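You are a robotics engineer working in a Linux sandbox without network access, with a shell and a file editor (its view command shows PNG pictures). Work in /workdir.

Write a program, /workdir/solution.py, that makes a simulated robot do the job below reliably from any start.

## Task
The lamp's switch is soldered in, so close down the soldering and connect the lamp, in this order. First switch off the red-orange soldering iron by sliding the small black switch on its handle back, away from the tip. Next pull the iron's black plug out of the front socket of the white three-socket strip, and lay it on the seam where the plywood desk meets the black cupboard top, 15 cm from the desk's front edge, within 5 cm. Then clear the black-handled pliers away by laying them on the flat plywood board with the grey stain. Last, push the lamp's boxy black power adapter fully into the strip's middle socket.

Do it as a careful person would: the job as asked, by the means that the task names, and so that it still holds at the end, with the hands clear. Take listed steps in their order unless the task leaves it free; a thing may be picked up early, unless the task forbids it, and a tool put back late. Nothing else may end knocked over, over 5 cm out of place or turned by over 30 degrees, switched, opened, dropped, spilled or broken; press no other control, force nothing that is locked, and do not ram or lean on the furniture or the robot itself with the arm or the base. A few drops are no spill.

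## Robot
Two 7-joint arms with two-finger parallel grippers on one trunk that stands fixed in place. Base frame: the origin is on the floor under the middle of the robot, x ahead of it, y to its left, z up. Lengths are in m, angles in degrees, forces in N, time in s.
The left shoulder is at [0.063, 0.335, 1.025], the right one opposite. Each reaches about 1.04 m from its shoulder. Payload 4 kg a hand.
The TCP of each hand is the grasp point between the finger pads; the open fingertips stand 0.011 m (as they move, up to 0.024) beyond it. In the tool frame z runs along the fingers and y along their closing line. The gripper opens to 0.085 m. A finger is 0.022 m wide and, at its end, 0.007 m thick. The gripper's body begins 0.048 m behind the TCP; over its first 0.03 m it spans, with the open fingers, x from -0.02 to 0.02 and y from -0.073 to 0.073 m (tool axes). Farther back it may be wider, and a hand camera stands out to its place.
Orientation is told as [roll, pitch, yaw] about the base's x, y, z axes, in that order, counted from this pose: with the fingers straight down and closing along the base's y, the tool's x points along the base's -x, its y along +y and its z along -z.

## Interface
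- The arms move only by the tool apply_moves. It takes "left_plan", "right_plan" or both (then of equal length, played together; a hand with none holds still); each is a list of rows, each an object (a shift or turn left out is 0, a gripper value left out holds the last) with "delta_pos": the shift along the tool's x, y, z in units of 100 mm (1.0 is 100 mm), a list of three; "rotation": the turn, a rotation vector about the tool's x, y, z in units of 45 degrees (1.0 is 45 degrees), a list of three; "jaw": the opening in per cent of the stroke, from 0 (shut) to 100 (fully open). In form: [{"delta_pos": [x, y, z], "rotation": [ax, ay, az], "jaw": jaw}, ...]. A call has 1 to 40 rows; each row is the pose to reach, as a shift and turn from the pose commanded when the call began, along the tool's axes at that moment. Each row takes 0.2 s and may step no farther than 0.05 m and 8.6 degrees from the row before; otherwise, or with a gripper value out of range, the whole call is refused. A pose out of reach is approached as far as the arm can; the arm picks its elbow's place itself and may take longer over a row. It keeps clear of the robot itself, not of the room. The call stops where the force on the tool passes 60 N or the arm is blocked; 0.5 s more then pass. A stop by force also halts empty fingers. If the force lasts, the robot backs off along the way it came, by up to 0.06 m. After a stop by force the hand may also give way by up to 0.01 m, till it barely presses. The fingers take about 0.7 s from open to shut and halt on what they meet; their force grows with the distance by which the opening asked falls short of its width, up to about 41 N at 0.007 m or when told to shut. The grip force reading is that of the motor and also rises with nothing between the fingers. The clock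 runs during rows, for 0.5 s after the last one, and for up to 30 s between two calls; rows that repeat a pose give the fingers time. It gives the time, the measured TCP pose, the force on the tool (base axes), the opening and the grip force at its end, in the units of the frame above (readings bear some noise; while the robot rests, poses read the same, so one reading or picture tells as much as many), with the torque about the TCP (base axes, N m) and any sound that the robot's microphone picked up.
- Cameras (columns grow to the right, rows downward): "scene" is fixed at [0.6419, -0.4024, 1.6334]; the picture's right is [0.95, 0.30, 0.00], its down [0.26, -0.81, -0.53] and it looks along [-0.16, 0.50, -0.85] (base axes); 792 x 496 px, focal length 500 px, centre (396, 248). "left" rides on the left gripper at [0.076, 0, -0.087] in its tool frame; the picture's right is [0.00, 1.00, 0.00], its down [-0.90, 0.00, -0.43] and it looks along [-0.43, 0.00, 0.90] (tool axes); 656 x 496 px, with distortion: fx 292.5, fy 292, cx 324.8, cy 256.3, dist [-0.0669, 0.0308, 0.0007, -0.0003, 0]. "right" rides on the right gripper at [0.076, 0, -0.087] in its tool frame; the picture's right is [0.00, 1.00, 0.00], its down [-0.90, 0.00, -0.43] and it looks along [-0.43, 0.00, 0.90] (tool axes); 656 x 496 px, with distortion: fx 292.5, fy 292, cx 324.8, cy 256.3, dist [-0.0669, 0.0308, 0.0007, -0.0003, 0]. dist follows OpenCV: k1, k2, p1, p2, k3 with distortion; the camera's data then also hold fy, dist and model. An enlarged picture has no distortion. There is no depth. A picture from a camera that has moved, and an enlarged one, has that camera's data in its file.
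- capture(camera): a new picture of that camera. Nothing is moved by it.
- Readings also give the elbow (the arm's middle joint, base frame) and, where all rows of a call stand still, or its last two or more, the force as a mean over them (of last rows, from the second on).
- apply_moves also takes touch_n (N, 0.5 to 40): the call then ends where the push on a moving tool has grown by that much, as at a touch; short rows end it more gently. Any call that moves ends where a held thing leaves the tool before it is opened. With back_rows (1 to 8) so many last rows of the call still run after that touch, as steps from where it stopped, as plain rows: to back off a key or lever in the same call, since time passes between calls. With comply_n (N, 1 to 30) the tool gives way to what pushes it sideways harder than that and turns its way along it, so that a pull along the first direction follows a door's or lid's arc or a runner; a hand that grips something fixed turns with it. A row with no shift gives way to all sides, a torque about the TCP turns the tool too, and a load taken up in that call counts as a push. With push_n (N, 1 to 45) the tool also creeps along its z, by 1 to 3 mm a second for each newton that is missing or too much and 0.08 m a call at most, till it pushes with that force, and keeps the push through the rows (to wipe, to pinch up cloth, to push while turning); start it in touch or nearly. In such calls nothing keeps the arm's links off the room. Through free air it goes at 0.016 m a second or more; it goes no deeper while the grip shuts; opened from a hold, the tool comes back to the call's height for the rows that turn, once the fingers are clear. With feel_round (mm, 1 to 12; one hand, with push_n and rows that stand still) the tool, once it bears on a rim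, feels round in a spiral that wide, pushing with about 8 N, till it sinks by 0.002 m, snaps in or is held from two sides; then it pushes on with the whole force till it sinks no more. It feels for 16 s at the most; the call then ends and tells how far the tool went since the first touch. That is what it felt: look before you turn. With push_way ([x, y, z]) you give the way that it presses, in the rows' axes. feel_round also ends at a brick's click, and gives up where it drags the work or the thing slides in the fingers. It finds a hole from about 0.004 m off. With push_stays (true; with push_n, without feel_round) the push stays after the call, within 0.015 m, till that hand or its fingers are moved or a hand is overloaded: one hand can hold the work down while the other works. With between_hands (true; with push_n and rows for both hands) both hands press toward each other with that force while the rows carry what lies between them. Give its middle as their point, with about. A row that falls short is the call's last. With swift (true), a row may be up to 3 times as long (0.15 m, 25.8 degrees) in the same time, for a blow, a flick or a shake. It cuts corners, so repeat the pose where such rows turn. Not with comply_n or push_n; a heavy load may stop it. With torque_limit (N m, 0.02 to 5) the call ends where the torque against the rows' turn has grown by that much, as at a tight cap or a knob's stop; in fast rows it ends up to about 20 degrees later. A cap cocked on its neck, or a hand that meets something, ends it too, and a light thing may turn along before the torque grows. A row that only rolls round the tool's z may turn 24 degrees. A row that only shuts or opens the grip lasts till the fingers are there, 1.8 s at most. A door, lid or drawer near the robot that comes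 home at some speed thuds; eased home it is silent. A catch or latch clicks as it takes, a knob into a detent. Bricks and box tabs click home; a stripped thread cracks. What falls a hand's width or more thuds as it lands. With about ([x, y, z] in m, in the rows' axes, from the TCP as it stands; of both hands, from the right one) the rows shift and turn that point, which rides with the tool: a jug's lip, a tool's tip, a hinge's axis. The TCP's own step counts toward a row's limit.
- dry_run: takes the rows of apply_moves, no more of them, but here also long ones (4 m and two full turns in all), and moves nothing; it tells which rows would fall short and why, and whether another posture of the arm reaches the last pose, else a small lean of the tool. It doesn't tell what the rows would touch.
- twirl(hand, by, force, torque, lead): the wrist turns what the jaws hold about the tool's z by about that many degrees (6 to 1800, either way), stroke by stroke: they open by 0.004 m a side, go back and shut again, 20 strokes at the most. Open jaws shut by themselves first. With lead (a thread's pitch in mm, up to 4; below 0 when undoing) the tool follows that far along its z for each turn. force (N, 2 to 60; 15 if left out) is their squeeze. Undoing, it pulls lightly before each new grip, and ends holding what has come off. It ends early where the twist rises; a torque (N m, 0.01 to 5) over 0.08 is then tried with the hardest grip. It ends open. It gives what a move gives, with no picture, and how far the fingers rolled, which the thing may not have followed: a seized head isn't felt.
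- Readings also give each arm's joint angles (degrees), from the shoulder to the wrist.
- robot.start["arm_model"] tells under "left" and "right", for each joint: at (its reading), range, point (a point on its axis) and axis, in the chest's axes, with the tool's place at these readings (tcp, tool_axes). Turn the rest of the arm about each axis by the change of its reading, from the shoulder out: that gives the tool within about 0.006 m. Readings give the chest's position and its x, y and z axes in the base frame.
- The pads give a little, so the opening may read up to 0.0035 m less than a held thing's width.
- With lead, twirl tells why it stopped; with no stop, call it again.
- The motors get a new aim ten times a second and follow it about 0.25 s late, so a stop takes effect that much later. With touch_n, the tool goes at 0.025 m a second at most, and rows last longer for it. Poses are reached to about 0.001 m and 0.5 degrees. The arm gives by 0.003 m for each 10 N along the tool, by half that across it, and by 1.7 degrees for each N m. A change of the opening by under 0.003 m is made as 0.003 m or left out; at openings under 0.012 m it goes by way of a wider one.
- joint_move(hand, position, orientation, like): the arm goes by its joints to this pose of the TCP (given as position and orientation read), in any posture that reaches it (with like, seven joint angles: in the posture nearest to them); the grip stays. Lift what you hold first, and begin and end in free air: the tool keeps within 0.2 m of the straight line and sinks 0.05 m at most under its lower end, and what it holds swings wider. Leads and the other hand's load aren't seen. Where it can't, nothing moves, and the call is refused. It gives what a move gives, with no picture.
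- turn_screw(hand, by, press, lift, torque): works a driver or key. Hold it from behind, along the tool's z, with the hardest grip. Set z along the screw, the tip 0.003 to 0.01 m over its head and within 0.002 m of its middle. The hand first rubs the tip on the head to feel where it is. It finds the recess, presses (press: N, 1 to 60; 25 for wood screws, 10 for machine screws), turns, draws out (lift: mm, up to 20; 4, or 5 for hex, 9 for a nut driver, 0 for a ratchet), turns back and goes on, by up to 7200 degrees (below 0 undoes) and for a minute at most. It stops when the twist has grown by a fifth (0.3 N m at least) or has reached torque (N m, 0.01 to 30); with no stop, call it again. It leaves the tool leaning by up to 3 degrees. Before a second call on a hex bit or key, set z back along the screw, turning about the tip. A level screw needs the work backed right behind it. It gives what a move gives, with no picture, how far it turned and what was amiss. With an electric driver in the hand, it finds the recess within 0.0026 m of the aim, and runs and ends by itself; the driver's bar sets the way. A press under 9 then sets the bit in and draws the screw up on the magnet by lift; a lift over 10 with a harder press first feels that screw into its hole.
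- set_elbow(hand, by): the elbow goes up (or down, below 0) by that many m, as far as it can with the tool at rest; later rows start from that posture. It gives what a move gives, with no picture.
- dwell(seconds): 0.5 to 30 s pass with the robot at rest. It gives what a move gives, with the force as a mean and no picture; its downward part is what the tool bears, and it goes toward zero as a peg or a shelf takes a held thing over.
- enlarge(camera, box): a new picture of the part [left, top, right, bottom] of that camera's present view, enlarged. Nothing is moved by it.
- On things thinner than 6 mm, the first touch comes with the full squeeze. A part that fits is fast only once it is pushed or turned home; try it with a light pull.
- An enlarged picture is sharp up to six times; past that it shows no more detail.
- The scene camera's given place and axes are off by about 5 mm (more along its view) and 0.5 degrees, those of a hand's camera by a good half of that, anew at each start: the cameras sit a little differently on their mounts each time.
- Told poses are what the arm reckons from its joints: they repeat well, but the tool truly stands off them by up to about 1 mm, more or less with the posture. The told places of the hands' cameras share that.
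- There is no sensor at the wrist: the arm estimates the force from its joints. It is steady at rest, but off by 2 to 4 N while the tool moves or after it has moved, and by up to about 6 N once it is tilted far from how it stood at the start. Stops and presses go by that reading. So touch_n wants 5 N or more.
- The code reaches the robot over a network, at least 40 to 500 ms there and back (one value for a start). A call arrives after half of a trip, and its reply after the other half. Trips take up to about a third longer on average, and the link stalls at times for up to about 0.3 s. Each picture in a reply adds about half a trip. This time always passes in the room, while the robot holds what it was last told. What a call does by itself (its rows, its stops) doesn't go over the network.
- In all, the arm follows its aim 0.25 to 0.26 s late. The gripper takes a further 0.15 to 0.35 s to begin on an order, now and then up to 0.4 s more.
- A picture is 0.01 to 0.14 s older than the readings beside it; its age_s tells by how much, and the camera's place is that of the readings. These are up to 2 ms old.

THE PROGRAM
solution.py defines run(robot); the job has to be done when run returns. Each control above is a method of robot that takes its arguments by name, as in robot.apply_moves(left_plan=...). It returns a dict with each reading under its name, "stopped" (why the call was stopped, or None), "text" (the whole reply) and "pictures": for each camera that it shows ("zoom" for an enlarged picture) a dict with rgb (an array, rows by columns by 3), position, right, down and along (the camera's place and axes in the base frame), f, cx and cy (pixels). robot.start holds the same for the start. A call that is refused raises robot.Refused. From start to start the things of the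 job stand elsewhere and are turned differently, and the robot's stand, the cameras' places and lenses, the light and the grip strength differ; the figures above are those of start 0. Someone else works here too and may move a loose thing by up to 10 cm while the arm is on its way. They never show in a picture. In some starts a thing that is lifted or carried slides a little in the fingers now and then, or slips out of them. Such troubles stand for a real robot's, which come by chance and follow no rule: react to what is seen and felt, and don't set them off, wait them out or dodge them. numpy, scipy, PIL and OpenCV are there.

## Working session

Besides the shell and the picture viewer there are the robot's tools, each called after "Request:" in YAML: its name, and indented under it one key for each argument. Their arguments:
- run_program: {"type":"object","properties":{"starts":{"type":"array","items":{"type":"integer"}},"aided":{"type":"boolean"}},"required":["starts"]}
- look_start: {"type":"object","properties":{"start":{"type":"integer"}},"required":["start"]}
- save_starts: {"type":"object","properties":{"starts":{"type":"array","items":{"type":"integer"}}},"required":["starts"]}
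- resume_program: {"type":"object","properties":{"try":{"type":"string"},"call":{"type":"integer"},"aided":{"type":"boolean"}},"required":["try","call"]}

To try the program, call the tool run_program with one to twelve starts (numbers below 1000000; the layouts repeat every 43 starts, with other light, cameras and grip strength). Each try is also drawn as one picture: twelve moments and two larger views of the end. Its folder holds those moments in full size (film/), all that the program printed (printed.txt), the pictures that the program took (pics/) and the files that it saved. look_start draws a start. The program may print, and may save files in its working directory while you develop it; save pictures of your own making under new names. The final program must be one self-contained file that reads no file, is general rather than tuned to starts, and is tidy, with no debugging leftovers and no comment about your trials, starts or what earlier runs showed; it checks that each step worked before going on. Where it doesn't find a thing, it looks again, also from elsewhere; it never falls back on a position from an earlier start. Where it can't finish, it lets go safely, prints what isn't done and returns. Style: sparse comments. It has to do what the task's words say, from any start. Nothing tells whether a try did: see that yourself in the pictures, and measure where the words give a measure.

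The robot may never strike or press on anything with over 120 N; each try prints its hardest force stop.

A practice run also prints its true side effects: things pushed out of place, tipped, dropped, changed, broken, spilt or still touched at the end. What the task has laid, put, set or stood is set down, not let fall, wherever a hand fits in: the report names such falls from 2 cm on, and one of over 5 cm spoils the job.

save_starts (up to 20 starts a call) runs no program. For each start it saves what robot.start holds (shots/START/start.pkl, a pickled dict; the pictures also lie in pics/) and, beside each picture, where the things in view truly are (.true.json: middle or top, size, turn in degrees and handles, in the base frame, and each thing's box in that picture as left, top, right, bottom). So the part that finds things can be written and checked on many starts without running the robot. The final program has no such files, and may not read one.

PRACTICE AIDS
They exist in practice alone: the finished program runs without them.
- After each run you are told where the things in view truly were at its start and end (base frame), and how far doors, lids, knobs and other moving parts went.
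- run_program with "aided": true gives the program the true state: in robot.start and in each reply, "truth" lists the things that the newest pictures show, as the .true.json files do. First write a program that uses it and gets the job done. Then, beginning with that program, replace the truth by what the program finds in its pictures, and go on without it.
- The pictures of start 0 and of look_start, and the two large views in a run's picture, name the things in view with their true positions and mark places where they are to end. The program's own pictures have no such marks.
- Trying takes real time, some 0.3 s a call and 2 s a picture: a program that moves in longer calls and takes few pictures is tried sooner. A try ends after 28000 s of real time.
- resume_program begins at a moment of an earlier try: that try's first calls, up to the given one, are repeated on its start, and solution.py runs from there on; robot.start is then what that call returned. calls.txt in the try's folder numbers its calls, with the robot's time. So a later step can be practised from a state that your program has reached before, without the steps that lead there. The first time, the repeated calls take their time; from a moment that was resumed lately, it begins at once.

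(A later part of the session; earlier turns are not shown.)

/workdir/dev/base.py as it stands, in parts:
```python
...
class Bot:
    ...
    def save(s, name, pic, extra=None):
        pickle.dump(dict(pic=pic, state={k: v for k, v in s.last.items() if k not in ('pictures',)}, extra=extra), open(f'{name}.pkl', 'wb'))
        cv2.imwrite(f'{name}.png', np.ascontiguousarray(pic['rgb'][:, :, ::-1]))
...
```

Request:
run_program:
  starts: [142,143,144,145,146,147,148,149,150,151]

```text
start 142: the program ran to its end; ended at 348 s after 199 calls; force stops 0; side effects: none; picture: runs/036_start142/film.png
truly, at the start (base frame, m): soldering iron switch middle [0.518, -0.004, 0.784], slid to 0.007 (shut 0.0, open 0.007); soldering iron plug middle [0.705, 0.31, 0.783], turned 180.0 degrees; flat-nose pliers middle [0.623, -0.249, 0.756], turned -90.0 degrees; plywood offcut middle [0.78, 0.07, 0.759], turned -90.0 degrees; lamp power adapter middle [0.566, 0.275, 0.77], turned -58.0 degrees; socket middle [0.795, 0.31, 0.776], turned 180.0 degrees; wired switch rocker middle [0.492, -0.179, 0.765], turned to -8.0 degrees (shut -8.0, open 8.0); soldering iron cord middle [0.626, 0.436, 0.757]; wired rocker switch middle [0.498, -0.172, 0.759], turned -36.0 degrees; switch wire middle [0.535, -0.144, 0.755]; lamp return wire middle [0.533, -0.139, 0.754]; threaded heat-shrink sleeve middle [0.558, -0.14, 0.757], turned -147.0 degrees; threaded heat-shrink sleeve middle [0.555, -0.136, 0.753], turned -164.0 degrees; soldering iron middle [0.52, 0.011, 0.766], turned -96.0 degrees; supply return wire middle [0.481, -0.157, 0.737]; lamp lead fork middle [0.577, -0.121, 0.756], turned -131.0 degrees
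truly, at the end (base frame, m): soldering iron switch middle [0.519, 0.003, 0.784], slid to 0.0 (shut 0.0, open 0.007); soldering iron plug middle [0.648, 0.235, 0.771], turned 178.0 degrees; flat-nose pliers middle [0.758, 0.073, 0.774], turned -10.0 degrees; plywood offcut middle [0.78, 0.07, 0.759], turned -90.0 degrees; lamp power adapter middle [0.795, 0.31, 0.786], turned 0.0 degrees; socket middle [0.795, 0.31, 0.776], turned 180.0 degrees; wired switch rocker middle [0.494, -0.181, 0.766], turned to -8.0 degrees (shut -8.0, open 8.0); wired rocker switch middle [0.498, -0.173, 0.759], turned -35.0 degrees; soldering iron cord middle [0.614, 0.405, 0.756]; wooden stick middle [0.56, -0.44, 0.752], turned -76.0 degrees; switch wire middle [0.535, -0.144, 0.754]; lamp return wire middle [0.533, -0.14, 0.756]; supply return wire middle [0.477, -0.156, 0.746]; threaded heat-shrink sleeve middle [0.474, -0.172, 0.738], turned 167.0 degrees; threaded heat-shrink sleeve middle [0.559, -0.14, 0.755], turned -148.0 degrees; threaded heat-shrink sleeve middle [0.554, -0.136, 0.752], turned -166.0 degrees
truly, parts that move: soldering iron switch slides from 0 (shut) to 7 (open) mm: 7 at the start, -0 to 7 on the way, 0 at the end; wired switch rocker turns from -8 (shut) to 8 (open) degrees: -8 at the start, -8 to -8 on the way, -8 at the end; pliers handle turns from 0 (shut) to 44 (open) degrees: 41 at the start, 41 to 42 on the way, 41.8 at the end; heat gun switch slides from 0 (shut) to 9 (open) mm: 0 at the start, 0 to 0 on the way, 0 at the end

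start 143: the program ran to its end; ended at 345 s after 197 calls; force stops 0; side effects: none; picture: runs/036_start143/film.png
truly, at the start (base frame, m): soldering iron plug middle [0.655, 0.26, 0.783], turned -180.0 degrees; flat-nose pliers middle [0.574, -0.299, 0.756], turned -90.0 degrees; plywood offcut middle [0.73, 0.02, 0.759], turned -90.0 degrees; lamp power adapter middle [0.516, 0.225, 0.77], turned -58.0 degrees; socket middle [0.745, 0.26, 0.776], turned 180.0 degrees; wood filler tub middle [-0.001, 0.522, 1.255], turned -1.0 degrees; wired rocker switch middle [0.448, -0.222, 0.759], turned -36.0 degrees; wooden stick middle [0.51, -0.49, 0.752], turned -76.0 degrees
truly, at the end (base frame, m): soldering iron switch middle [0.469, -0.047, 0.784], slid to 0.0 (shut 0.0, open 0.007); soldering iron plug middle [0.594, 0.188, 0.771], turned 177.0 degrees; flat-nose pliers middle [0.705, 0.021, 0.774], turned -9.0 degrees; plywood offcut middle [0.73, 0.02, 0.759], turned -90.0 degrees; lamp power adapter middle [0.745, 0.26, 0.787], turned 0.0 degrees; socket middle [0.745, 0.26, 0.776], turned 180.0 degrees; wired switch rocker middle [0.445, -0.232, 0.766], turned to -8.0 degrees (shut -8.0, open 8.0); wired rocker switch middle [0.449, -0.224, 0.759], turned -34.0 degrees; soldering iron cord middle [0.564, 0.356, 0.756]; switch wire middle [0.485, -0.194, 0.754]; lamp return wire middle [0.484, -0.19, 0.756]; threaded heat-shrink sleeve middle [0.509, -0.19, 0.755], turned -148.0 degrees; threaded heat-shrink sleeve middle [0.504, -0.186, 0.752], turned -165.0 degrees; lamp lead fork middle [0.527, -0.172, 0.755], turned -131.0 degrees; supply return wire middle [0.427, -0.206, 0.747]; loose heat-shrink sleeve middle [0.613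, -0.156, 0.752], turned -18.0 degrees
truly, parts that move: pliers handle turns from 0 (shut) to 44 (open) degrees: 41 at the start, 39.7 to 41 on the way, 39.8 at the end; soldering iron switch slides from 0 (shut) to 7 (open) mm: 7 at the start, -0 to 7 on the way, 0 at the end; wired switch rocker turns from -8 (shut) to 8 (open) degrees: -8 at the start, -8 to -8 on the way, -8 at the end; heat gun switch slides from 0 (shut) to 9 (open) mm: 0 at the start, 0 to 0 on the way, 0 at the end

start 144: the program ran to its end; ended at 360 s after 199 calls; force stops 0; side effects: none; picture: runs/036_start144/film.png
truly, at the start (base frame, m): soldering iron switch middle [0.418, -0.004, 0.784], slid to 0.007 (shut 0.0, open 0.007); soldering iron plug middle [0.605, 0.31, 0.783], turned -180.0 degrees; flat-nose pliers middle [0.524, -0.249, 0.756], turned -90.0 degrees; plywood offcut middle [0.68, 0.07, 0.759], turned -90.0 degrees; lamp power adapter middle [0.466, 0.275, 0.77], turned -58.0 degrees; socket middle [0.695, 0.31, 0.776], turned 180.0 degrees; solder spool middle [0.524, -0.043, 0.763], turned -20.0 degrees; lamp lead fork middle [0.477, -0.121, 0.756], turned -131.0 degrees; loose heat-shrink sleeve middle [0.563, -0.106, 0.752], turned -18.0 degrees; threaded heat-shrink sleeve middle [0.459, -0.139, 0.757], turned -147.0 degrees; threaded heat-shrink sleeve middle [0.455, -0.135, 0.753], turned -164.0 degrees; switch wire middle [0.435, -0.144, 0.755]; lamp return wire middle [0.433, -0.139, 0.754]; wired switch rocker middle [0.392, -0.179, 0.765], turned to -8.0 degrees (shut -8.0, open 8.0); wired rocker switch middle [0.398, -0.172, 0.759], turned -36.0 degrees; solder wire middle [0.51, 0.016, 0.751]
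truly, at the end (base frame, m): soldering iron switch middle [0.419, 0.003, 0.784], slid to -0.0 (shut 0.0, open 0.007); soldering iron plug middle [0.549, 0.238, 0.771], turned 178.0 degrees; flat-nose pliers middle [0.654, 0.072, 0.774], turned -9.0 degrees; plywood offcut middle [0.68, 0.07, 0.759], turned -90.0 degrees; lamp power adapter middle [0.695, 0.31, 0.786], turned 0.0 degrees; socket middle [0.695, 0.31, 0.776], turned 180.0 degrees; soldering iron cord middle [0.514, 0.406, 0.756]; wired switch rocker middle [0.395, -0.182, 0.766], turned to -8.0 degrees (shut -8.0, open 8.0); wired rocker switch middle [0.399, -0.174, 0.759], turned -34.0 degrees; spare rocker switch middle [0.556, -0.45, 0.76], turned -65.0 degrees; wooden stick middle [0.46, -0.44, 0.752], turned -76.0 degrees; threaded heat-shrink sleeve middle [0.459, -0.14, 0.755], turned -148.0 degrees; switch wire middle [0.435, -0.144, 0.755]; lamp return wire middle [0.433, -0.14, 0.756]; threaded heat-shrink sleeve middle [0.455, -0.136, 0.752], turned -165.0 degrees; lamp lead fork middle [0.477, -0.122, 0.755], turned -131.0 degrees
truly, parts that move: soldering iron switch slides from 0 (shut) to 7 (open) mm: 7 at the start, -0 to 7 on the way, -0 at the end; wired switch rocker turns from -8 (shut) to 8 (open) degrees: -8 at the start, -8 to -8 on the way, -8 at the end; pliers handle turns from 0 (shut) to 44 (open) degrees: 41 at the start, 39.6 to 41 on the way, 39.7 at the end; spare switch rocker turns from -8 (shut) to 8 (open) degrees: -8 at the start, -8 to -8 on the way, -8 at the end; heat gun switch slides from 0 (shut) to 9 (open) mm: 0 at the start, 0 to 0 on the way, 0 at the end

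start 145: the program ran to its end; ended at 390 s after 200 calls; force stops 0; side effects: none; picture: runs/036_start145/film.png
truly, at the start (base frame, m): soldering iron switch middle [0.468, 0.046, 0.784], slid to 0.007 (shut 0.0, open 0.007); soldering iron plug middle [0.655, 0.36, 0.783], turned -180.0 degrees; flat-nose pliers middle [0.574, -0.199, 0.756], turned -90.0 degrees; plywood offcut middle [0.73, 0.12, 0.759], turned -90.0 degrees; lamp power adapter middle [0.516, 0.325, 0.77], turned -58.0 degrees; socket middle [0.745, 0.36, 0.776], turned 180.0 degrees; soldering iron cord middle [0.576, 0.486, 0.757]; wired switch rocker middle [0.442, -0.129, 0.765], turned to -8.0 degrees (shut -8.0, open 8.0); wired rocker switch middle [0.448, -0.122, 0.759], turned -36.0 degrees; soldering iron middle [0.47, 0.061, 0.766], turned -96.0 degrees; lamp return wire middle [0.483, -0.089, 0.754]; switch wire middle [0.485, -0.094, 0.755]; threaded heat-shrink sleeve middle [0.509, -0.089, 0.757], turned -147.0 degrees; supply return wire middle [0.431, -0.107, 0.737]; threaded heat-shrink sleeve middle [0.505, -0.085, 0.753], turned -164.0 degrees; lamp lead fork middle [0.527, -0.071, 0.756], turned -131.0 degrees
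truly, at the end (base frame, m): soldering iron switch middle [0.469, 0.053, 0.784], slid to -0.0 (shut 0.0, open 0.007); soldering iron plug middle [0.597, 0.282, 0.771], turned 178.0 degrees; flat-nose pliers middle [0.708, 0.124, 0.774], turned -10.0 degrees; plywood offcut middle [0.73, 0.12, 0.759], turned -90.0 degrees; lamp power adapter middle [0.745, 0.36, 0.786], turned 0.0 degrees; socket middle [0.745, 0.36, 0.776], turned 180.0 degrees; wooden stick middle [0.51, -0.39, 0.752], turned -76.0 degrees; spare switch rocker middle [0.597, -0.404, 0.762], turned to -8.0 degrees (shut -8.0, open 8.0); spare rocker switch middle [0.606, -0.4, 0.76], turned -65.0 degrees; wired switch rocker middle [0.444, -0.131, 0.766], turned to -8.0 degrees (shut -8.0, open 8.0); soldering iron cord middle [0.564, 0.453, 0.756]; wired rocker switch middle [0.448, -0.123, 0.759], turned -35.0 degrees; supply lead middle [0.52, 0.133, 0.739]; soldering iron middle [0.47, 0.061, 0.766], turned -96.0 degrees; switch wire middle [0.485, -0.094, 0.754]; threaded heat-shrink sleeve middle [0.509, -0.09, 0.755], turned -148.0 degrees
truly, parts that move: soldering iron switch slides from 0 (shut) to 7 (open) mm: 7 at the start, -0 to 7 on the way, -0 at the end; wired switch rocker turns from -8 (shut) to 8 (open) degrees: -8 at the start, -8 to -8 on the way, -8 at the end; pliers handle turns from 0 (shut) to 44 (open) degrees: 41 at the start, 39.7 to 41 on the way, 40 at the end; spare switch rocker turns from -8 (shut) to 8 (open) degrees: -8 at the start, -8 to -8 on the way, -8 at the end; heat gun switch slides from 0 (shut) to 9 (open) mm: 0 at the start, 0 to 0 on the way, 0 at the end

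start 146: the program ran to its end; ended at 402 s after 195 calls; force stops 0; side effects: none; picture: runs/036_start146/film.png
truly, at the start (base frame, m): soldering iron switch middle [0.468, -0.004, 0.784], slid to 0.007 (shut 0.0, open 0.007); soldering iron plug middle [0.655, 0.31, 0.783], turned 180.0 degrees; flat-nose pliers middle [0.573, -0.249, 0.756], turned -90.0 degrees; plywood offcut middle [0.73, 0.07, 0.759], turned -90.0 degrees; lamp power adapter middle [0.516, 0.275, 0.77], turned -58.0 degrees; socket middle [0.745, 0.31, 0.776], turned 180.0 degrees; wired switch rocker middle [0.442, -0.179, 0.765], turned to -8.0 degrees (shut -8.0, open 8.0); wired rocker switch middle [0.448, -0.172, 0.759], turned -36.0 degrees; switch wire middle [0.485, -0.144, 0.755]; lamp return wire middle [0.483, -0.139, 0.754]; threaded heat-shrink sleeve middle [0.508, -0.14, 0.757], turned -147.0 degrees; threaded heat-shrink sleeve middle [0.505, -0.136, 0.753], turned -164.0 degrees; lamp lead fork middle [0.527, -0.121, 0.756], turned -131.0 degrees; soldering iron cord middle [0.576, 0.436, 0.757]; soldering iron middle [0.47, 0.011, 0.766], turned -96.0 degrees; supply return wire middle [0.431, -0.157, 0.737]
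truly, at the end (base frame, m): soldering iron switch middle [0.469, 0.003, 0.784], slid to -0.0 (shut 0.0, open 0.007); soldering iron plug middle [0.599, 0.235, 0.771], turned 178.0 degrees; flat-nose pliers middle [0.705, 0.073, 0.774], turned -9.0 degrees; plywood offcut middle [0.73, 0.07, 0.759], turned -90.0 degrees; lamp power adapter middle [0.745, 0.31, 0.786], turned 0.0 degrees; socket middle [0.745, 0.31, 0.776], turned 180.0 degrees; wired switch rocker middle [0.443, -0.18, 0.766], turned to -8.0 degrees (shut -8.0, open 8.0); wired rocker switch middle [0.448, -0.173, 0.759], turned -35.0 degrees; soldering iron cord middle [0.564, 0.405, 0.756]; wooden stick middle [0.51, -0.44, 0.752], turned -76.0 degrees; switch wire middle [0.485, -0.144, 0.755]; threaded heat-shrink sleeve middle [0.509, -0.139, 0.757], turned -146.0 degrees; lamp return wire middle [0.483, -0.139, 0.756]; threaded heat-shrink sleeve middle [0.505, -0.136, 0.752], turned -165.0 degrees; spare rocker switch middle [0.606, -0.45, 0.76], turned -65.0 degrees; lamp lead fork middle [0.527, -0.121, 0.756], turned -131.0 degrees
truly, parts that move: soldering iron switch slides from 0 (shut) to 7 (open) mm: 7 at the start, -0 to 7 on the way, -0 at the end; wired switch rocker turns from -8 (shut) to 8 (open) degrees: -8 at the start, -8 to -8 on the way, -8 at the end; pliers handle turns from 0 (shut) to 44 (open) degrees: 41 at the start, 41 to 41.8 on the way, 41.8 at the end; spare switch rocker turns from -8 (shut) to 8 (open) degrees: -8 at the start, -8 to -8 on the way, -8 at the end; heat gun switch slides from 0 (shut) to 9 (open) mm: 0 at the start, 0 to 0 on the way, 0 at the end

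start 147: the program ran to its end; ended at 500 s after 234 calls; force stops 0; side effects: none; picture: runs/036_start147/film.png
truly, at the start (base frame, m): soldering iron switch middle [0.418, 0.046, 0.784], slid to 0.007 (shut 0.0, open 0.007); soldering iron plug middle [0.605, 0.36, 0.783], turned -180.0 degrees; flat-nose pliers middle [0.524, -0.199, 0.756], turned -90.0 degrees; plywood offcut middle [0.68, 0.12, 0.759], turned -90.0 degrees; lamp power adapter middle [0.466, 0.325, 0.77], turned -58.0 degrees; socket middle [0.695, 0.36, 0.776], turned 180.0 degrees; soldering iron middle [0.42, 0.061, 0.766], turned -96.0 degrees; wired switch rocker middle [0.392, -0.129, 0.765], turned to -8.0 degrees (shut -8.0, open 8.0); wired rocker switch middle [0.398, -0.122, 0.759], turned -36.0 degrees; lamp return wire middle [0.433, -0.089, 0.754]; switch wire middle [0.435, -0.094, 0.755]; threaded heat-shrink sleeve middle [0.459, -0.089, 0.757], turned -147.0 degrees; threaded heat-shrink sleeve middle [0.455, -0.085, 0.753], turned -164.0 degrees; lamp lead fork middle [0.477, -0.071, 0.756], turned -131.0 degrees; solder spool middle [0.524, 0.007, 0.763], turned -20.0 degrees; supply return wire middle [0.381, -0.107, 0.737]
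truly, at the end (base frame, m): soldering iron switch middle [0.419, 0.053, 0.784], slid to 0.0 (shut 0.0, open 0.007); soldering iron plug middle [0.548, 0.288, 0.771], turned 180.0 degrees; flat-nose pliers middle [0.656, 0.119, 0.774], turned -9.0 degrees; plywood offcut middle [0.68, 0.12, 0.759], turned -90.0 degrees; lamp power adapter middle [0.695, 0.36, 0.786], turned 0.0 degrees; socket middle [0.695, 0.36, 0.776], turned 180.0 degrees; spare rocker switch middle [0.556, -0.4, 0.76], turned -65.0 degrees; wooden stick middle [0.46, -0.39, 0.752], turned -76.0 degrees; soldering iron cord middle [0.514, 0.456, 0.756]; wired switch rocker middle [0.393, -0.129, 0.765], turned to -8.0 degrees (shut -8.0, open 8.0); wired rocker switch middle [0.398, -0.122, 0.759], turned -35.0 degrees; soldering iron rest middle [0.7, -0.32, 0.777], turned -86.0 degrees; supply lead middle [0.471, 0.132, 0.739]; threaded heat-shrink sleeve middle [0.459, -0.09, 0.757], turned -146.0 degrees; switch wire middle [0.435, -0.094, 0.755]; soldering iron middle [0.42, 0.061, 0.766], turned -97.0 degrees
truly, parts that move: soldering iron switch slides from 0 (shut) to 7 (open) mm: 7 at the start, -0 to 7 on the way, 0 at the end; wired switch rocker turns from -8 (shut) to 8 (open) degrees: -8 at the start, -8 to -8 on the way, -8 at the end; pliers handle turns from 0 (shut) to 44 (open) degrees: 41 at the start, 41 to 41.1 on the way, 41.1 at the end; spare switch rocker turns from -8 (shut) to 8 (open) degrees: -8 at the start, -8 to -8 on the way, -8 at the end; heat gun switch slides from 0 (shut) to 9 (open) mm: 0 at the start, 0 to 0 on the way, 0 at the end

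start 148: the program ran to its end; ended at 350 s after 196 calls; force stops 0; side effects: none; picture: runs/036_start148/film.png
truly, at the start (base frame, m): soldering iron switch middle [0.518, -0.004, 0.784], slid to 0.007 (shut 0.0, open 0.007); soldering iron plug middle [0.705, 0.31, 0.783], turned 180.0 degrees; flat-nose pliers middle [0.623, -0.249, 0.756], turned -90.0 degrees; plywood offcut middle [0.78, 0.07, 0.759], turned -90.0 degrees; lamp power adapter middle [0.566, 0.275, 0.77], turned -58.0 degrees; socket middle [0.795, 0.31, 0.776], turned 180.0 degrees; wired switch rocker middle [0.492, -0.179, 0.765], turned to -8.0 degrees (shut -8.0, open 8.0); wired rocker switch middle [0.498, -0.172, 0.759], turned -36.0 degrees; switch wire middle [0.535, -0.144, 0.755]; lamp return wire middle [0.533, -0.139, 0.754]; threaded heat-shrink sleeve middle [0.558, -0.14, 0.757], turned -147.0 degrees; threaded heat-shrink sleeve middle [0.555, -0.136, 0.753], turned -164.0 degrees; supply return wire middle [0.481, -0.157, 0.737]; lamp lead fork middle [0.577, -0.121, 0.756], turned -131.0 degrees; threaded heat-shrink sleeve middle [0.479, -0.175, 0.732], turned 165.0 degrees; soldering iron cord middle [0.626, 0.436, 0.757]
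truly, at the end (base frame, m): soldering iron switch middle [0.519, 0.003, 0.784], slid to -0.0 (shut 0.0, open 0.007); soldering iron plug middle [0.643, 0.235, 0.771], turned 177.0 degrees; flat-nose pliers middle [0.758, 0.072, 0.774], turned -10.0 degrees; plywood offcut middle [0.78, 0.07, 0.759], turned -90.0 degrees; lamp power adapter middle [0.795, 0.31, 0.786], turned 0.0 degrees; socket middle [0.795, 0.31, 0.776], turned 180.0 degrees; wired switch rocker middle [0.494, -0.181, 0.766], turned to -8.0 degrees (shut -8.0, open 8.0); wired rocker switch middle [0.498, -0.173, 0.759], turned -35.0 degrees; soldering iron cord middle [0.613, 0.405, 0.756]; wooden stick middle [0.56, -0.44, 0.752], turned -76.0 degrees; switch wire middle [0.535, -0.144, 0.754]; lamp return wire middle [0.534, -0.14, 0.756]; supply return wire middle [0.477, -0.156, 0.747]; threaded heat-shrink sleeve middle [0.474, -0.172, 0.739], turned 166.0 degrees; threaded heat-shrink sleeve middle [0.559, -0.14, 0.755], turned -148.0 degrees; threaded heat-shrink sleeve middle [0.555, -0.136, 0.752], turned -165.0 degrees
truly, parts that move: soldering iron switch slides from 0 (shut) to 7 (open) mm: 7 at the start, -0 to 7 on the way, -0 at the end; wired switch rocker turns from -8 (shut) to 8 (open) degrees: -8 at the start, -8 to -8 on the way, -8 at the end; pliers handle turns from 0 (shut) to 44 (open) degrees: 41 at the start, 39.7 to 41.4 on the way, 39.7 at the end; heat gun switch slides from 0 (shut) to 9 (open) mm: 0 at the start, 0 to 0 on the way, 0 at the end

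start 149: the program ran to its end; ended at 316 s after 191 calls; force stops 0; side effects: none; picture: runs/036_start149/film.png
truly, at the start (base frame, m): soldering iron switch middle [0.468, -0.054, 0.784], slid to 0.007 (shut 0.0, open 0.007); soldering iron plug middle [0.655, 0.26, 0.783], turned -180.0 degrees; flat-nose pliers middle [0.574, -0.299, 0.756], turned -90.0 degrees; plywood offcut middle [0.73, 0.02, 0.759], turned -90.0 degrees; lamp power adapter middle [0.516, 0.225, 0.77], turned -58.0 degrees; socket middle [0.745, 0.26, 0.776], turned 180.0 degrees; wired rocker switch middle [0.448, -0.222, 0.759], turned -36.0 degrees; lamp return wire middle [0.483, -0.189, 0.754]; wooden stick middle [0.51, -0.49, 0.752], turned -76.0 degrees
truly, at the end (base frame, m): soldering iron switch middle [0.469, -0.047, 0.784], slid to -0.0 (shut 0.0, open 0.007); soldering iron plug middle [0.596, 0.189, 0.771], turned 178.0 degrees; flat-nose pliers middle [0.706, 0.018, 0.774], turned -8.0 degrees; plywood offcut middle [0.73, 0.02, 0.759], turned -90.0 degrees; lamp power adapter middle [0.745, 0.26, 0.786], turned 0.0 degrees; socket middle [0.745, 0.26, 0.776], turned 180.0 degrees; wired switch rocker middle [0.445, -0.232, 0.766], turned to -8.0 degrees (shut -8.0, open 8.0); wired rocker switch middle [0.449, -0.224, 0.759], turned -34.0 degrees; soldering iron cord middle [0.564, 0.356, 0.756]; switch wire middle [0.485, -0.194, 0.754]; lamp return wire middle [0.484, -0.19, 0.756]; threaded heat-shrink sleeve middle [0.509, -0.19, 0.755], turned -148.0 degrees; threaded heat-shrink sleeve middle [0.505, -0.186, 0.752], turned -164.0 degrees; lamp lead fork middle [0.527, -0.172, 0.755], turned -131.0 degrees; supply return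 wire middle [0.427, -0.206, 0.747]; loose heat-shrink sleeve middle [0.613, -0.156, 0.752], turned -18.0 degrees
truly, parts that move: soldering iron switch slides from 0 (shut) to 7 (open) mm: 7 at the start, -0 to 7 on the way, -0 at the end; pliers handle turns from 0 (shut) to 44 (open) degrees: 41 at the start, 40.3 to 41 on the way, 40.3 at the end; wired switch rocker turns from -8 (shut) to 8 (open) degrees: -8 at the start, -8 to -8 on the way, -8 at the end; heat gun switch slides from 0 (shut) to 9 (open) mm: 0 at the start, 0 to 0 on the way, 0 at the end

start 150: the program ran to its end; ended at 356 s after 199 calls; force stops 0; side effects: none; picture: runs/036_start150/film.png
truly, at the start (base frame, m): soldering iron switch middle [0.418, -0.004, 0.784], slid to 0.007 (shut 0.0, open 0.007); soldering iron plug middle [0.605, 0.31, 0.783], turned 180.0 degrees; flat-nose pliers middle [0.523, -0.249, 0.756], turned -90.0 degrees; plywood offcut middle [0.68, 0.07, 0.759], turned -90.0 degrees; lamp power adapter middle [0.466, 0.275, 0.77], turned -58.0 degrees; socket middle [0.695, 0.31, 0.776], turned 180.0 degrees; solder spool middle [0.524, -0.043, 0.763], turned -20.0 degrees; soldering iron middle [0.42, 0.011, 0.766], turned -96.0 degrees; lamp lead fork middle [0.477, -0.121, 0.756], turned -131.0 degrees; threaded heat-shrink sleeve middle [0.458, -0.14, 0.757], turned -147.0 degrees; threaded heat-shrink sleeve middle [0.455, -0.136, 0.753], turned -164.0 degrees; lamp return wire middle [0.433, -0.139, 0.754]; solder wire middle [0.51, 0.016, 0.751]; switch wire middle [0.435, -0.144, 0.755]; twisted wire joint middle [0.383, -0.138, 0.751], turned 134.0 degrees; loose heat-shrink sleeve middle [0.563, -0.106, 0.752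], turned -18.0 degrees
truly, at the end (base frame, m): soldering iron switch middle [0.418, 0.003, 0.784], slid to -0.0 (shut 0.0, open 0.007); soldering iron plug middle [0.549, 0.234, 0.771], turned 178.0 degrees; flat-nose pliers middle [0.657, 0.073, 0.774], turned -10.0 degrees; plywood offcut middle [0.68, 0.07, 0.759], turned -90.0 degrees; lamp power adapter middle [0.695, 0.31, 0.786], turned 0.0 degrees; socket middle [0.695, 0.31, 0.776], turned 180.0 degrees; soldering iron cord middle [0.515, 0.404, 0.756]; wired switch rocker middle [0.393, -0.18, 0.765], turned to -8.0 degrees (shut -8.0, open 8.0); wired rocker switch middle [0.398, -0.173, 0.759], turned -35.0 degrees; spare rocker switch middle [0.556, -0.45, 0.76], turned -65.0 degrees; wooden stick middle [0.46, -0.44, 0.752], turned -76.0 degrees; threaded heat-shrink sleeve middle [0.459, -0.14, 0.755], turned -148.0 degrees; switch wire middle [0.435, -0.144, 0.754]; lamp return wire middle [0.433, -0.14, 0.755]; threaded heat-shrink sleeve middle [0.455, -0.136, 0.752], turned -166.0 degrees; lamp lead fork middle [0.477, -0.122, 0.755], turned -131.0 degrees
truly, parts that move: soldering iron switch slides from 0 (shut) to 7 (open) mm: 7 at the start, -0 to 7 on the way, -0 at the end; pliers handle turns from 0 (shut) to 44 (open) degrees: 41 at the start, 41 to 42.4 on the way, 42.3 at the end; wired switch rocker turns from -8 (shut) to 8 (open) degrees: -8 at the start, -8 to -8 on the way, -8 at the end; spare switch rocker turns from -8 (shut) to 8 (open) degrees: -8 at the start, -8 to -8 on the way, -8 at the end; heat gun switch slides from 0 (shut) to 9 (open) mm: 0 at the start, 0 to 0 on the way, 0 at the end

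start 151: the program ran to its end; ended at 331 s after 196 calls; force stops 0; side effects: none; picture: runs/036_start151/film.png
truly, at the start (base frame, m): soldering iron switch middle [0.468, 0.046, 0.784], slid to 0.007 (shut 0.0, open 0.007); soldering iron plug middle [0.655, 0.36, 0.783], turned -180.0 degrees; flat-nose pliers middle [0.574, -0.199, 0.756], turned -90.0 degrees; plywood offcut middle [0.73, 0.12, 0.759], turned -90.0 degrees; lamp power adapter middle [0.516, 0.325, 0.77], turned -58.0 degrees; socket middle [0.745, 0.36, 0.776], turned 180.0 degrees; wired switch rocker middle [0.442, -0.129, 0.765], turned to -8.0 degrees (shut -8.0, open 8.0); switch wire middle [0.485, -0.094, 0.755]; lamp return wire middle [0.483, -0.089, 0.754]; wired rocker switch middle [0.448, -0.122, 0.759], turned -36.0 degrees; threaded heat-shrink sleeve middle [0.509, -0.089, 0.757], turned -147.0 degrees; twisted wire joint middle [0.433, -0.088, 0.751], turned 134.0 degrees; lamp lead fork middle [0.527, -0.071, 0.756], turned -131.0 degrees; threaded heat-shrink sleeve middle [0.505, -0.085, 0.753], turned -164.0 degrees; soldering iron middle [0.47, 0.061, 0.766], turned -96.0 degrees; solder spool middle [0.574, 0.007, 0.763], turned -20.0 degrees
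truly, at the end (base frame, m): soldering iron switch middle [0.468, 0.053, 0.784], slid to -0.0 (shut 0.0, open 0.007); soldering iron plug middle [0.601, 0.292, 0.771], turned 178.0 degrees; flat-nose pliers middle [0.706, 0.127, 0.774], turned -10.0 degrees; plywood offcut middle [0.73, 0.12, 0.759], turned -90.0 degrees; lamp power adapter middle [0.745, 0.36, 0.786], turned 0.0 degrees; socket middle [0.745, 0.36, 0.776], turned 180.0 degrees; wooden stick middle [0.51, -0.39, 0.752], turned -76.0 degrees; spare switch rocker middle [0.597, -0.404, 0.762], turned to -8.0 degrees (shut -8.0, open 8.0); spare rocker switch middle [0.606, -0.4, 0.76], turned -65.0 degrees; wired switch rocker middle [0.445, -0.132, 0.766], turned to -8.0 degrees (shut -8.0, open 8.0); wired rocker switch middle [0.449, -0.124, 0.759], turned -34.0 degrees; soldering iron cord middle [0.564, 0.458, 0.756]; supply lead middle [0.52, 0.133, 0.739]; soldering iron middle [0.469, 0.06, 0.766], turned -95.0 degrees; switch wire middle [0.485, -0.094, 0.754]; lamp return wire middle [0.484, -0.09, 0.756]
truly, parts that move: soldering iron switch slides from 0 (shut) to 7 (open) mm: 7 at the start, -0 to 7 on the way, -0 at the end; wired switch rocker turns from -8 (shut) to 8 (open) degrees: -8 at the start, -8 to -8 on the way, -8 at the end; pliers handle turns from 0 (shut) to 44 (open) degrees: 41 at the start, 41 to 41.5 on the way, 41.2 at the end; spare switch rocker turns from -8 (shut) to 8 (open) degrees: -8 at the start, -8 to -8 on the way, -8 at the end; heat gun switch slides from 0 (shut) to 9 (open) mm: 0 at the start, 0 to 0 on the way, 0 at the end
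```

```bash
cd /workdir && for d in runs/036_*; do echo "$d: printed=[$(cat $d/printed.txt | head -c 300)] snaps=$(grep -ci snap $d/calls.txt)"; done; ls runs/036_start147; sed -n 1,5p runs/036_start147/calls.txt | cut -c1-300; ls runs/036_start147/pics | tr '\n' ' '; echo; ls runs/036_start146/pics | tr '\n' ' '
```

```text
runs/036_start142: printed=[] snaps=0
runs/036_start143: printed=[] snaps=0
runs/036_start144: printed=[] snaps=0
runs/036_start145: printed=[] snaps=0
runs/036_start146: printed=[] snaps=0
runs/036_start147: printed=[] snaps=0
runs/036_start148: printed=[] snaps=0
runs/036_start149: printed=[] snaps=0
runs/036_start150: printed=[] snaps=0
runs/036_start151: printed=[] snaps=0
calls.txt
film
film.png
pics
printed.txt
solution.py
1 8.0 s joint_move
2 9.2 s apply_moves
3 18.2 s joint_move
4 19.4 s apply_moves
5 21.3 s apply_moves
000_left.json 000_left.png 000_right.json 000_right.png 000_scene.json 000_scene.png 008_right.json 008_right.png 011_right.json 011_right.png 014_left.json 014_left.png 017_left.json 017_left.png 022_zoom.json 022_zoom.png 025_zoom.json 025_zoom.png 027_zoom.json 027_zoom.png 031_zoom.json 031_zoom.png 034_zoom.json 034_zoom.png 042_zoom.json 042_zoom.png 052_zoom.json 052_zoom.png 070_zoom.json 070_zoom.png 079_zoom.json 079_zoom.png 082_zoom.json 082_zoom.png 085_zoom.json 085_zoom.png 087_zoom.json 087_zoom.png 090_zoom.json 090_zoom.png 108_zoom.json 108_zoom.png 110_zoom.json 110_zoom.png 112_zoom.json 112_zoom.png 115_zoom.json 115_zoom.png 136_zoom.json 136_zoom.png 138_zoom.json 138_zoom.png 140_zoom.json 140_zoom.png 144_zoom.json 144_zoom.png 149_zoom.json 149_zoom.png 151_zoom.json 151_zoom.png 154_zoom.json 154_zoom.png 171_zoom.json 171_zoom.png 175_zoom.json 175_zoom.png 177_zoom.json 177_zoom.png 201_zoom.json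 201_zoom.png 203_zoom.json 203_zoom.png 206_zoom.json 206_zoom.png 209_zoom.json 209_zoom.png 211_zoom.json 211_zoom.png 214_zoom.json 214_zoom.png 230_zoom.json 230_zoom.png 240_zoom.json 240_zoom.png 243_zoom.json 243_zoom.png 246_zoom.json 246_zoom.png 248_zoom.json 248_zoom.png 250_zoom.json 250_zoom.png 274_zoom.json 274_zoom.png 
000_left.json 000_left.png 000_right.json 000_right.png 000_scene.json 000_scene.png 008_right.json 008_right.png 011_right.json 011_right.png 014_left.json 014_left.png 017_left.json 017_left.png 023_zoom.json 023_zoom.png 026_zoom.json 026_zoom.png 028_zoom.json 028_zoom.png 032_zoom.json 032_zoom.png 035_zoom.json 035_zoom.png 040_zoom.json 040_zoom.png 050_zoom.json 050_zoom.png 067_zoom.json 067_zoom.png 076_zoom.json 076_zoom.png 079_zoom.json 079_zoom.png 082_zoom.json 082_zoom.png 084_zoom.json 084_zoom.png 087_zoom.json 087_zoom.png 105_zoom.json 105_zoom.png 107_zoom.json 107_zoom.png 110_zoom.json 110_zoom.png 113_zoom.json 113_zoom.png 135_zoom.json 135_zoom.png 137_zoom.json 137_zoom.png 140_zoom.json 140_zoom.png 142_zoom.json 142_zoom.png 146_zoom.json 146_zoom.png 148_zoom.json 148_zoom.png 150_zoom.json 150_zoom.png 169_zoom.json 169_zoom.png 174_zoom.json 174_zoom.png 176_zoom.json 176_zoom.png 190_zoom.json 190_zoom.png 200_zoom.json 200_zoom.png 203_zoom.json 203_zoom.png 206_zoom.json 206_zoom.png 208_zoom.json 208_zoom.png 211_zoom.json 211_zoom.png 231_zoom.json 231_zoom.png 
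```

View /workdir/runs/036_start147/film.png

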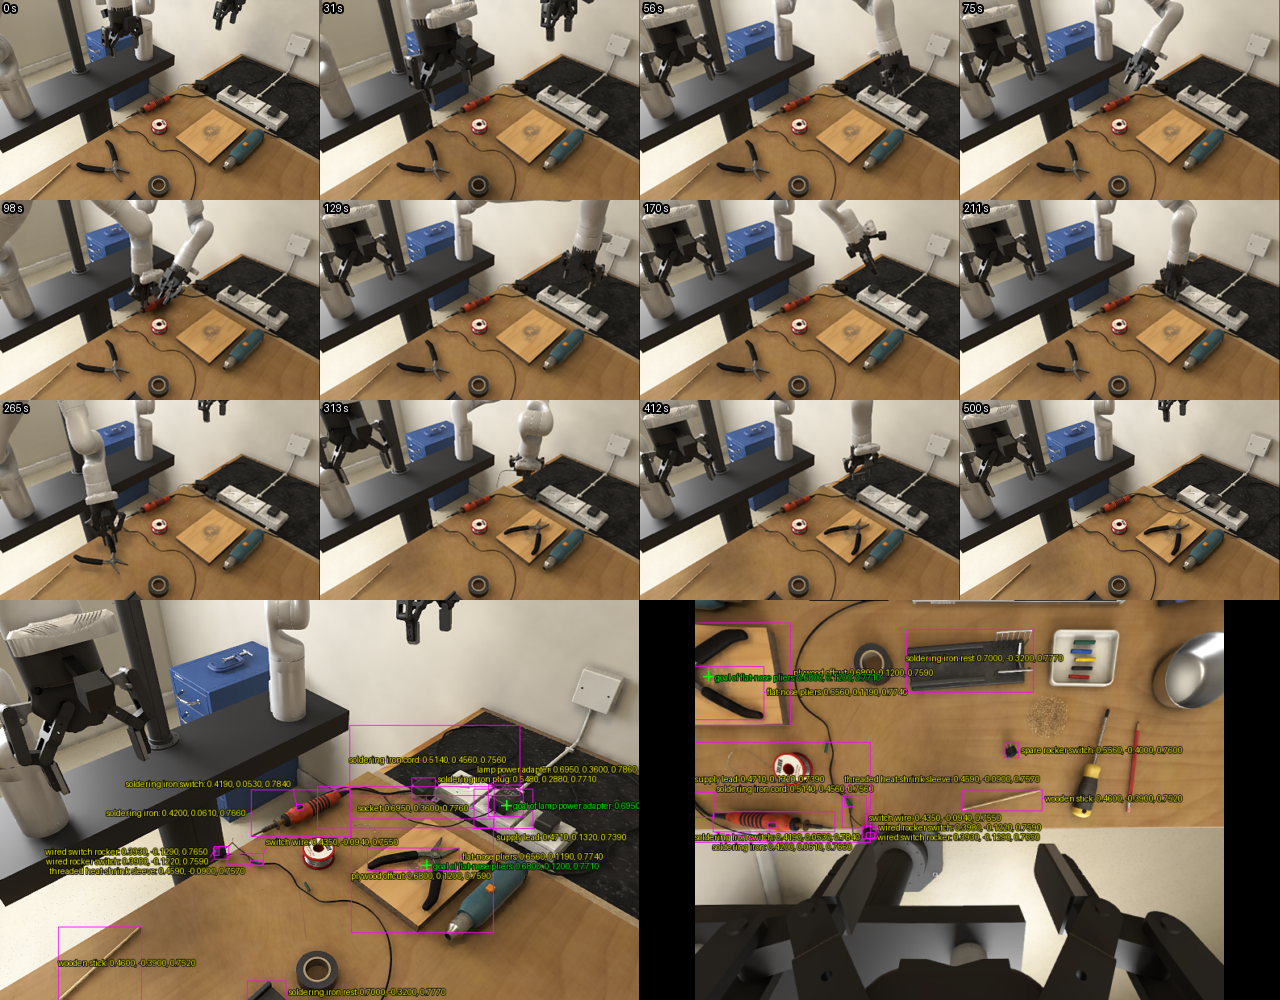

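View /workdir/runs/036_start143/film.png

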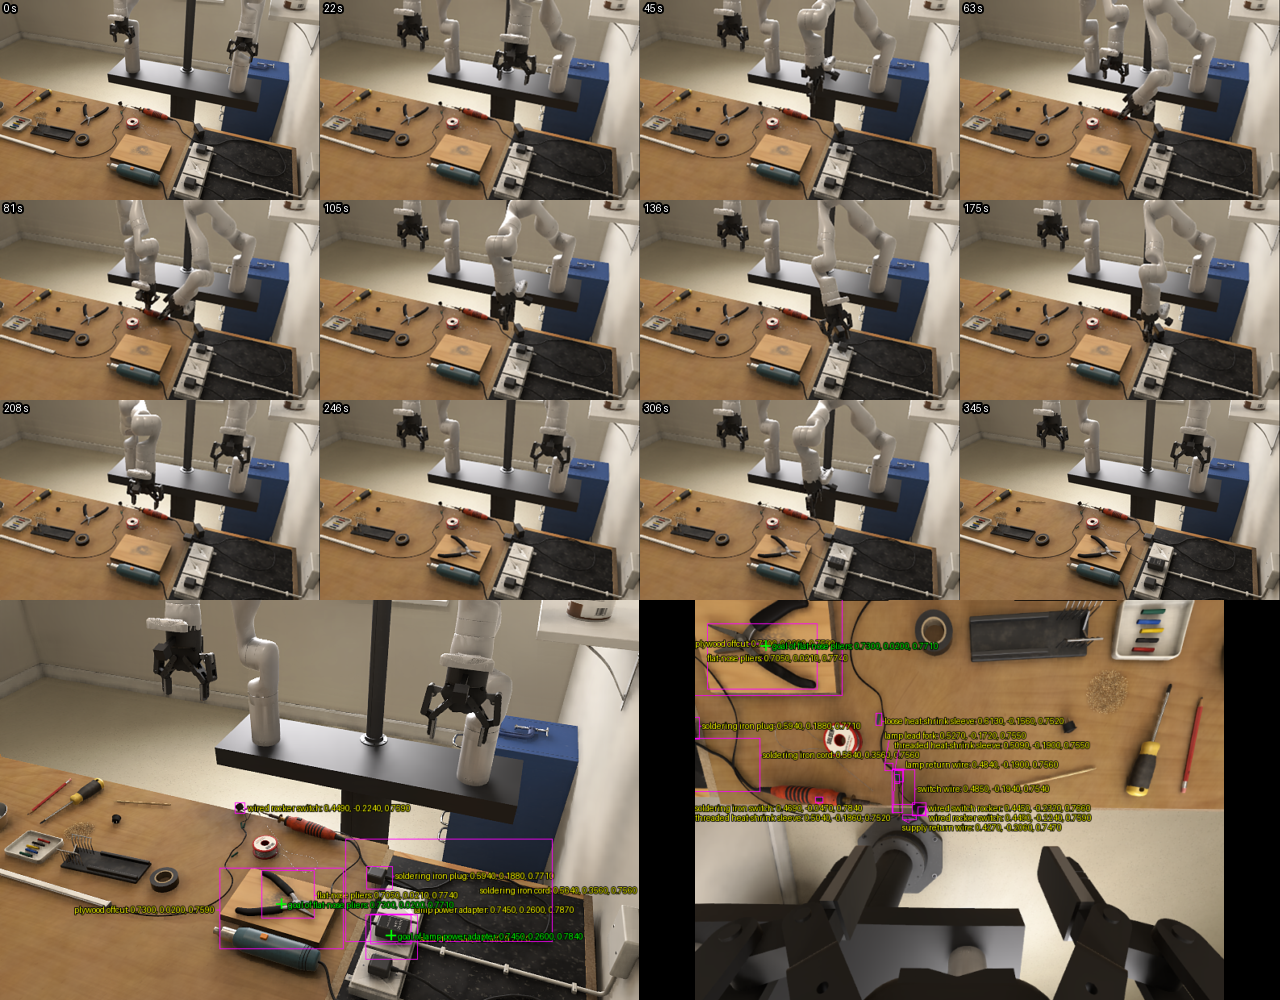

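```bash
cd /workdir && sed -n 140,185p runs/036_start147/calls.txt | tr '\n' ';'; echo; tail -28 runs/036_start143/calls.txt | tr '\n' ';'; echo; ls runs/036_start143/pics | grep png | tail -8 | tr '\n' ' '; cat dev/build.sh; cat dev/rec.py | head -60; python3 - <<'EOF'
from PIL import Image
d='runs/036_start147/pics/'
ims=[Image.open(d+f'{n}_zoom.png').convert('RGB').resize((440,332)) for n in (177,201,206,214,230,274)]
W=Image.new('RGB',(1320,664))
for i,im in enumerate(ims): W.paste(im,((i%3)*440,(i//3)*332))
W.save('dev/m147.png')
EOF
```

```text
140 285.2 s apply_moves;141 288.1 s set_elbow;142 290.3 s apply_moves;143 290.7 s enlarge;144 293.4 s apply_moves;145 293.8 s enlarge;146 296.9 s apply_moves;147 299.9 s apply_moves;148 301.8 s apply_moves;149 304.0 s apply_moves;150 306.5 s apply_moves;151 311.4 s set_elbow;152 313.1 s apply_moves;153 314.4 s apply_moves;154 315.6 s apply_moves;155 320.7 s apply_moves;156 322.1 s apply_moves;157 323.7 s apply_moves;158 325.3 s apply_moves;159 327.0 s apply_moves;160 328.6 s apply_moves;161 334.2 s joint_move;162 336.0 s apply_moves;163 337.2 s apply_moves;164 339.4 s set_elbow;165 341.6 s apply_moves;166 342.0 s enlarge;167 345.6 s apply_moves;168 345.9 s enlarge;169 348.3 s set_elbow;170 350.3 s apply_moves;171 350.6 s enlarge;172 352.7 s apply_moves;173 353.0 s enlarge;174 355.0 s apply_moves;175 355.4 s enlarge;176 389.2 s apply_moves;177 389.6 s enlarge;178 393.0 s set_elbow;179 395.9 s apply_moves;180 397.2 s apply_moves;181 400.2 s apply_moves;182 402.1 s apply_moves;183 404.0 s apply_moves;184 406.4 s apply_moves;185 407.6 s apply_moves;
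170 305.0 s set_elbow;171 306.5 s apply_moves;172 306.6 s enlarge;173 308.4 s apply_moves;174 308.6 s enlarge;175 310.5 s apply_moves;176 310.6 s enlarge;177 320.3 s apply_moves;178 321.4 s apply_moves;179 322.4 s apply_moves;180 324.9 s apply_moves;181 326.2 s apply_moves;182 327.2 s apply_moves;183 328.3 s apply_moves;184 329.4 s apply_moves;185 330.4 s apply_moves;186 331.5 s apply_moves;187 332.6 s apply_moves;188 333.6 s apply_moves;189 334.7 s apply_moves;190 335.8 s apply_moves;191 336.8 s apply_moves;192 337.9 s apply_moves;193 339.0 s apply_moves;194 341.2 s apply_moves;195 342.9 s apply_moves;196 343.0 s enlarge;197 345.4 s apply_moves;
173_zoom.png 189_zoom.png 200_zoom.png 202_zoom.png 206_zoom.png 208_zoom.png 210_zoom.png 232_zoom.png cd /workdir && cat src/a_core.py src/b_find.py src/c_arm.py dev/rec.py src/d_job.py $@ > solution.py && python3 -c "import ast;ast.parse(open('solution.py').read())"

# ---- dev: record every picture
import pickle, os
_N = [0]
DROP = []
_TAG = ['']
def _log(*a):
    with open('log.txt', 'a') as f: print(*a, file=f)
_old_call = Arm.call
def _call(self, control, **a):
    r = _old_call(self, control, **a)
    if control in ('capture', 'enlarge'):
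        for k, p in r['pictures'].items():
            name = f"v{_N[0]:03d}_{_TAG[0]}_{self.name if a.get('camera') != 'scene' else 'scene'}{'z' if k == 'zoom' else ''}"
            state = {k: v for k, v in self.readings.items() if k not in ('pictures', 'lenses', 'arm_model', 'text')}
            pickle.dump(dict(pic=p, state=state, mount=self.mount, desk=globals().get('_DESK')), open(name + '.pkl', 'wb'))
            _log('    PIC', name, [(o['name'][-7:], o['centre'], o.get('yaw'), o.get('tilt')) for o in r.get('truth', []) if o['name'] in ('soldering iron', 'soldering iron plug', 'flat-nose pliers', 'plywood offcut', 'lamp power adapter')])
            _N[0] += 1
    elif control != 'dry_run':
        R = self.readings; n = self.name
        _log('   ', control, n, R[n + '_position'], R[n + '_orientation'], 'F', R[n + '_force'], 'w', R[n + '_grip_width'], 'j', np.round(R[n + '_joint angles']).astype(int).tolist(), 'el', np.round(R[n + '_elbow'], 2).tolist(), r['text'].split('chest axes')[-1].partition('\n')[2].replace('\n',' ~ ').replace('the force on the tool changed by as much as was asked','TOUCH')[:260])
    return r
Arm.call = _call
```

View /workdir/dev/m147.png

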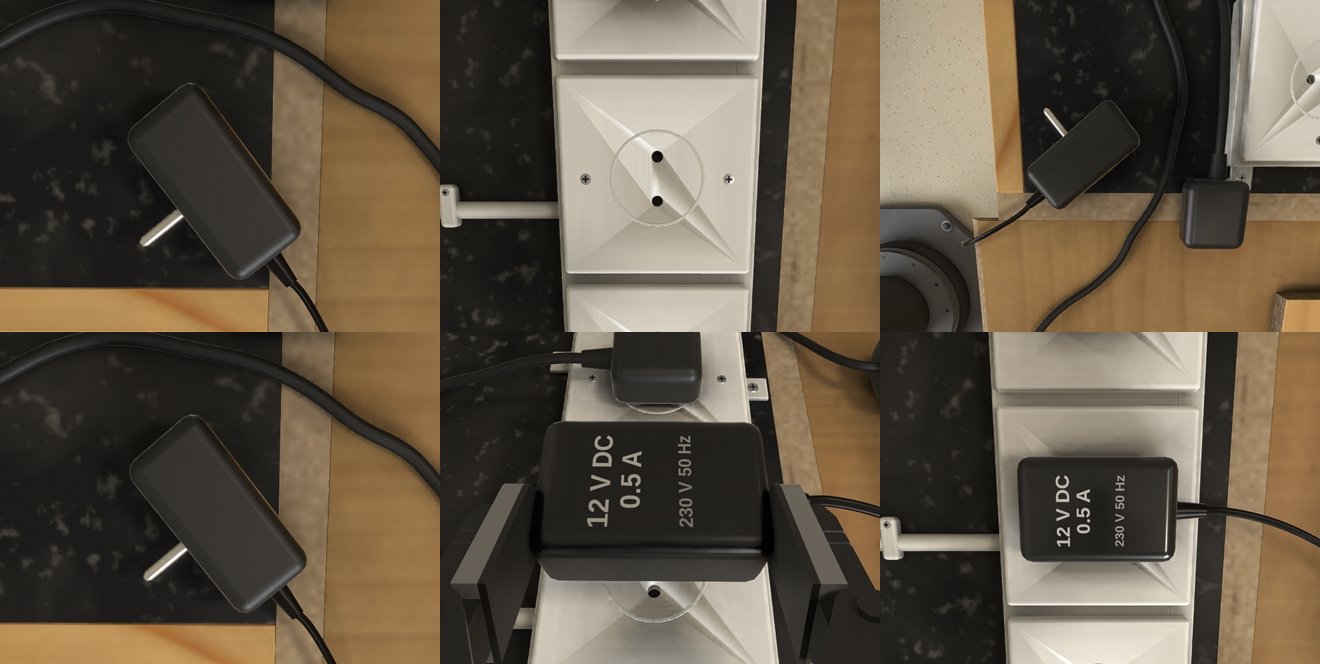

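```bash
cd /workdir && cp solution.py dev/sol_036.py && ls dev/*.py | tr '\n' ' '; ls -t dev/*.py | head -8; for f in $(ls -t dev/*.py | head -12); do if grep -q "^def run" $f && [ $(wc -l < $f) -lt 60 ]; then echo "== $f"; cat $f; fi; done | head -120
```

```text
dev/base.py dev/cfg.py dev/el.py dev/ex1.py dev/ex10.py dev/ex11.py dev/ex12.py dev/ex13.py dev/ex14.py dev/ex2.py dev/ex3.py dev/ex4.py dev/ex5.py dev/ex6.py dev/ex7.py dev/ex8.py dev/ex9.py dev/final.py dev/geo.py dev/grid.py dev/lg.py dev/lib.py dev/mont.py dev/press.py dev/rec.py dev/rel.py dev/resume.py dev/slip.py dev/sm.py dev/sm2.py dev/sm3.py dev/sol_025.py dev/sol_028.py dev/sol_032.py dev/sol_036.py dev/sv1.py dev/sv2.py dev/t1.py dev/t10.py dev/t11.py dev/t12.py dev/t2.py dev/t3.py dev/t4.py dev/t5.py dev/t6.py dev/t7.py dev/t8.py dev/t9.py dev/tab.py dev/torq.py dev/torq2.py dev/torq3.py dev/torq4.py dev/v1.py dev/v2.py dev/sol_036.py
dev/t12.py
dev/final.py
dev/cfg.py
dev/ex14.py
dev/ex13.py
dev/lg.py
dev/sm2.py
== dev/ex14.py

def run(robot):
    job = resumed(robot, 0, SOCKET); _TAG[0] = 'pliers'
    job.seen['board'] = SimpleNamespace(place=job.socket.place + [-0.015, -0.24, -0.012])
    job.seen['pliers'] = SimpleNamespace(place=job.socket.place + [-0.171, -0.559, -0.03])
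    DROP[:] = DROPS
    try: job.attempt(job.clear_pliers)
    except Failed as e: print(e)
== dev/ex13.py

def run(robot):
    job = resumed(robot, 0, SOCKET); _TAG[0] = 'plug_in'; arm = job.left
    arm.mount = pickle.load(open(MOUNT, 'rb'))['mount']
    job.plug_place = job.seam.place
    job.adapter_rest = SimpleNamespace(place=job.socket.place + [-0.224, -0.041, -0.01], yaw=-51)
    arm.held_at = np.array(HELD)
    job.attempt(job.recover_adapter)
    for offset, yaw, roll in PUTS:
        _log('== put', offset, yaw, roll)
        a = job.seen.pop('adapter'); axes = tool_axes(a.yaw, -30); place = at_height(a.place, 0.77) - 0.022 * axes[:, 2]
        try:
            arm.travel(place + 0.05 * UP, axes, 0.082); arm.touch(place, 8, 0.025); arm.close_on(0.056, 0.067)
            arm.move(arm.place + 0.075 * UP, speed=0.06)
            axes = tool_axes(yaw, 60 - roll); place = job.socket.place + offset - 0.022 * axes[:, 2]
            for share in (1 / 3, 1 / 2, 1):
                arm.swing_elbow(*WIDE_ELBOW)
                arm.move(arm.place + share * (place - arm.place) * [1, 1, 0], arm.axes @ turn(share * turn_between(arm.axes, axes)), speed=0.06, spin=25)
            arm.touch(place - 0.02 * UP, 5, 0.02); arm.let_go(0.02)
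        except Missed as e: _log('MISSED', e); arm.withdraw()
        _log('== set')
        job.attempt(job.recover_adapter)
    job.attempt(job.plug_in)
    job.left.park()
```

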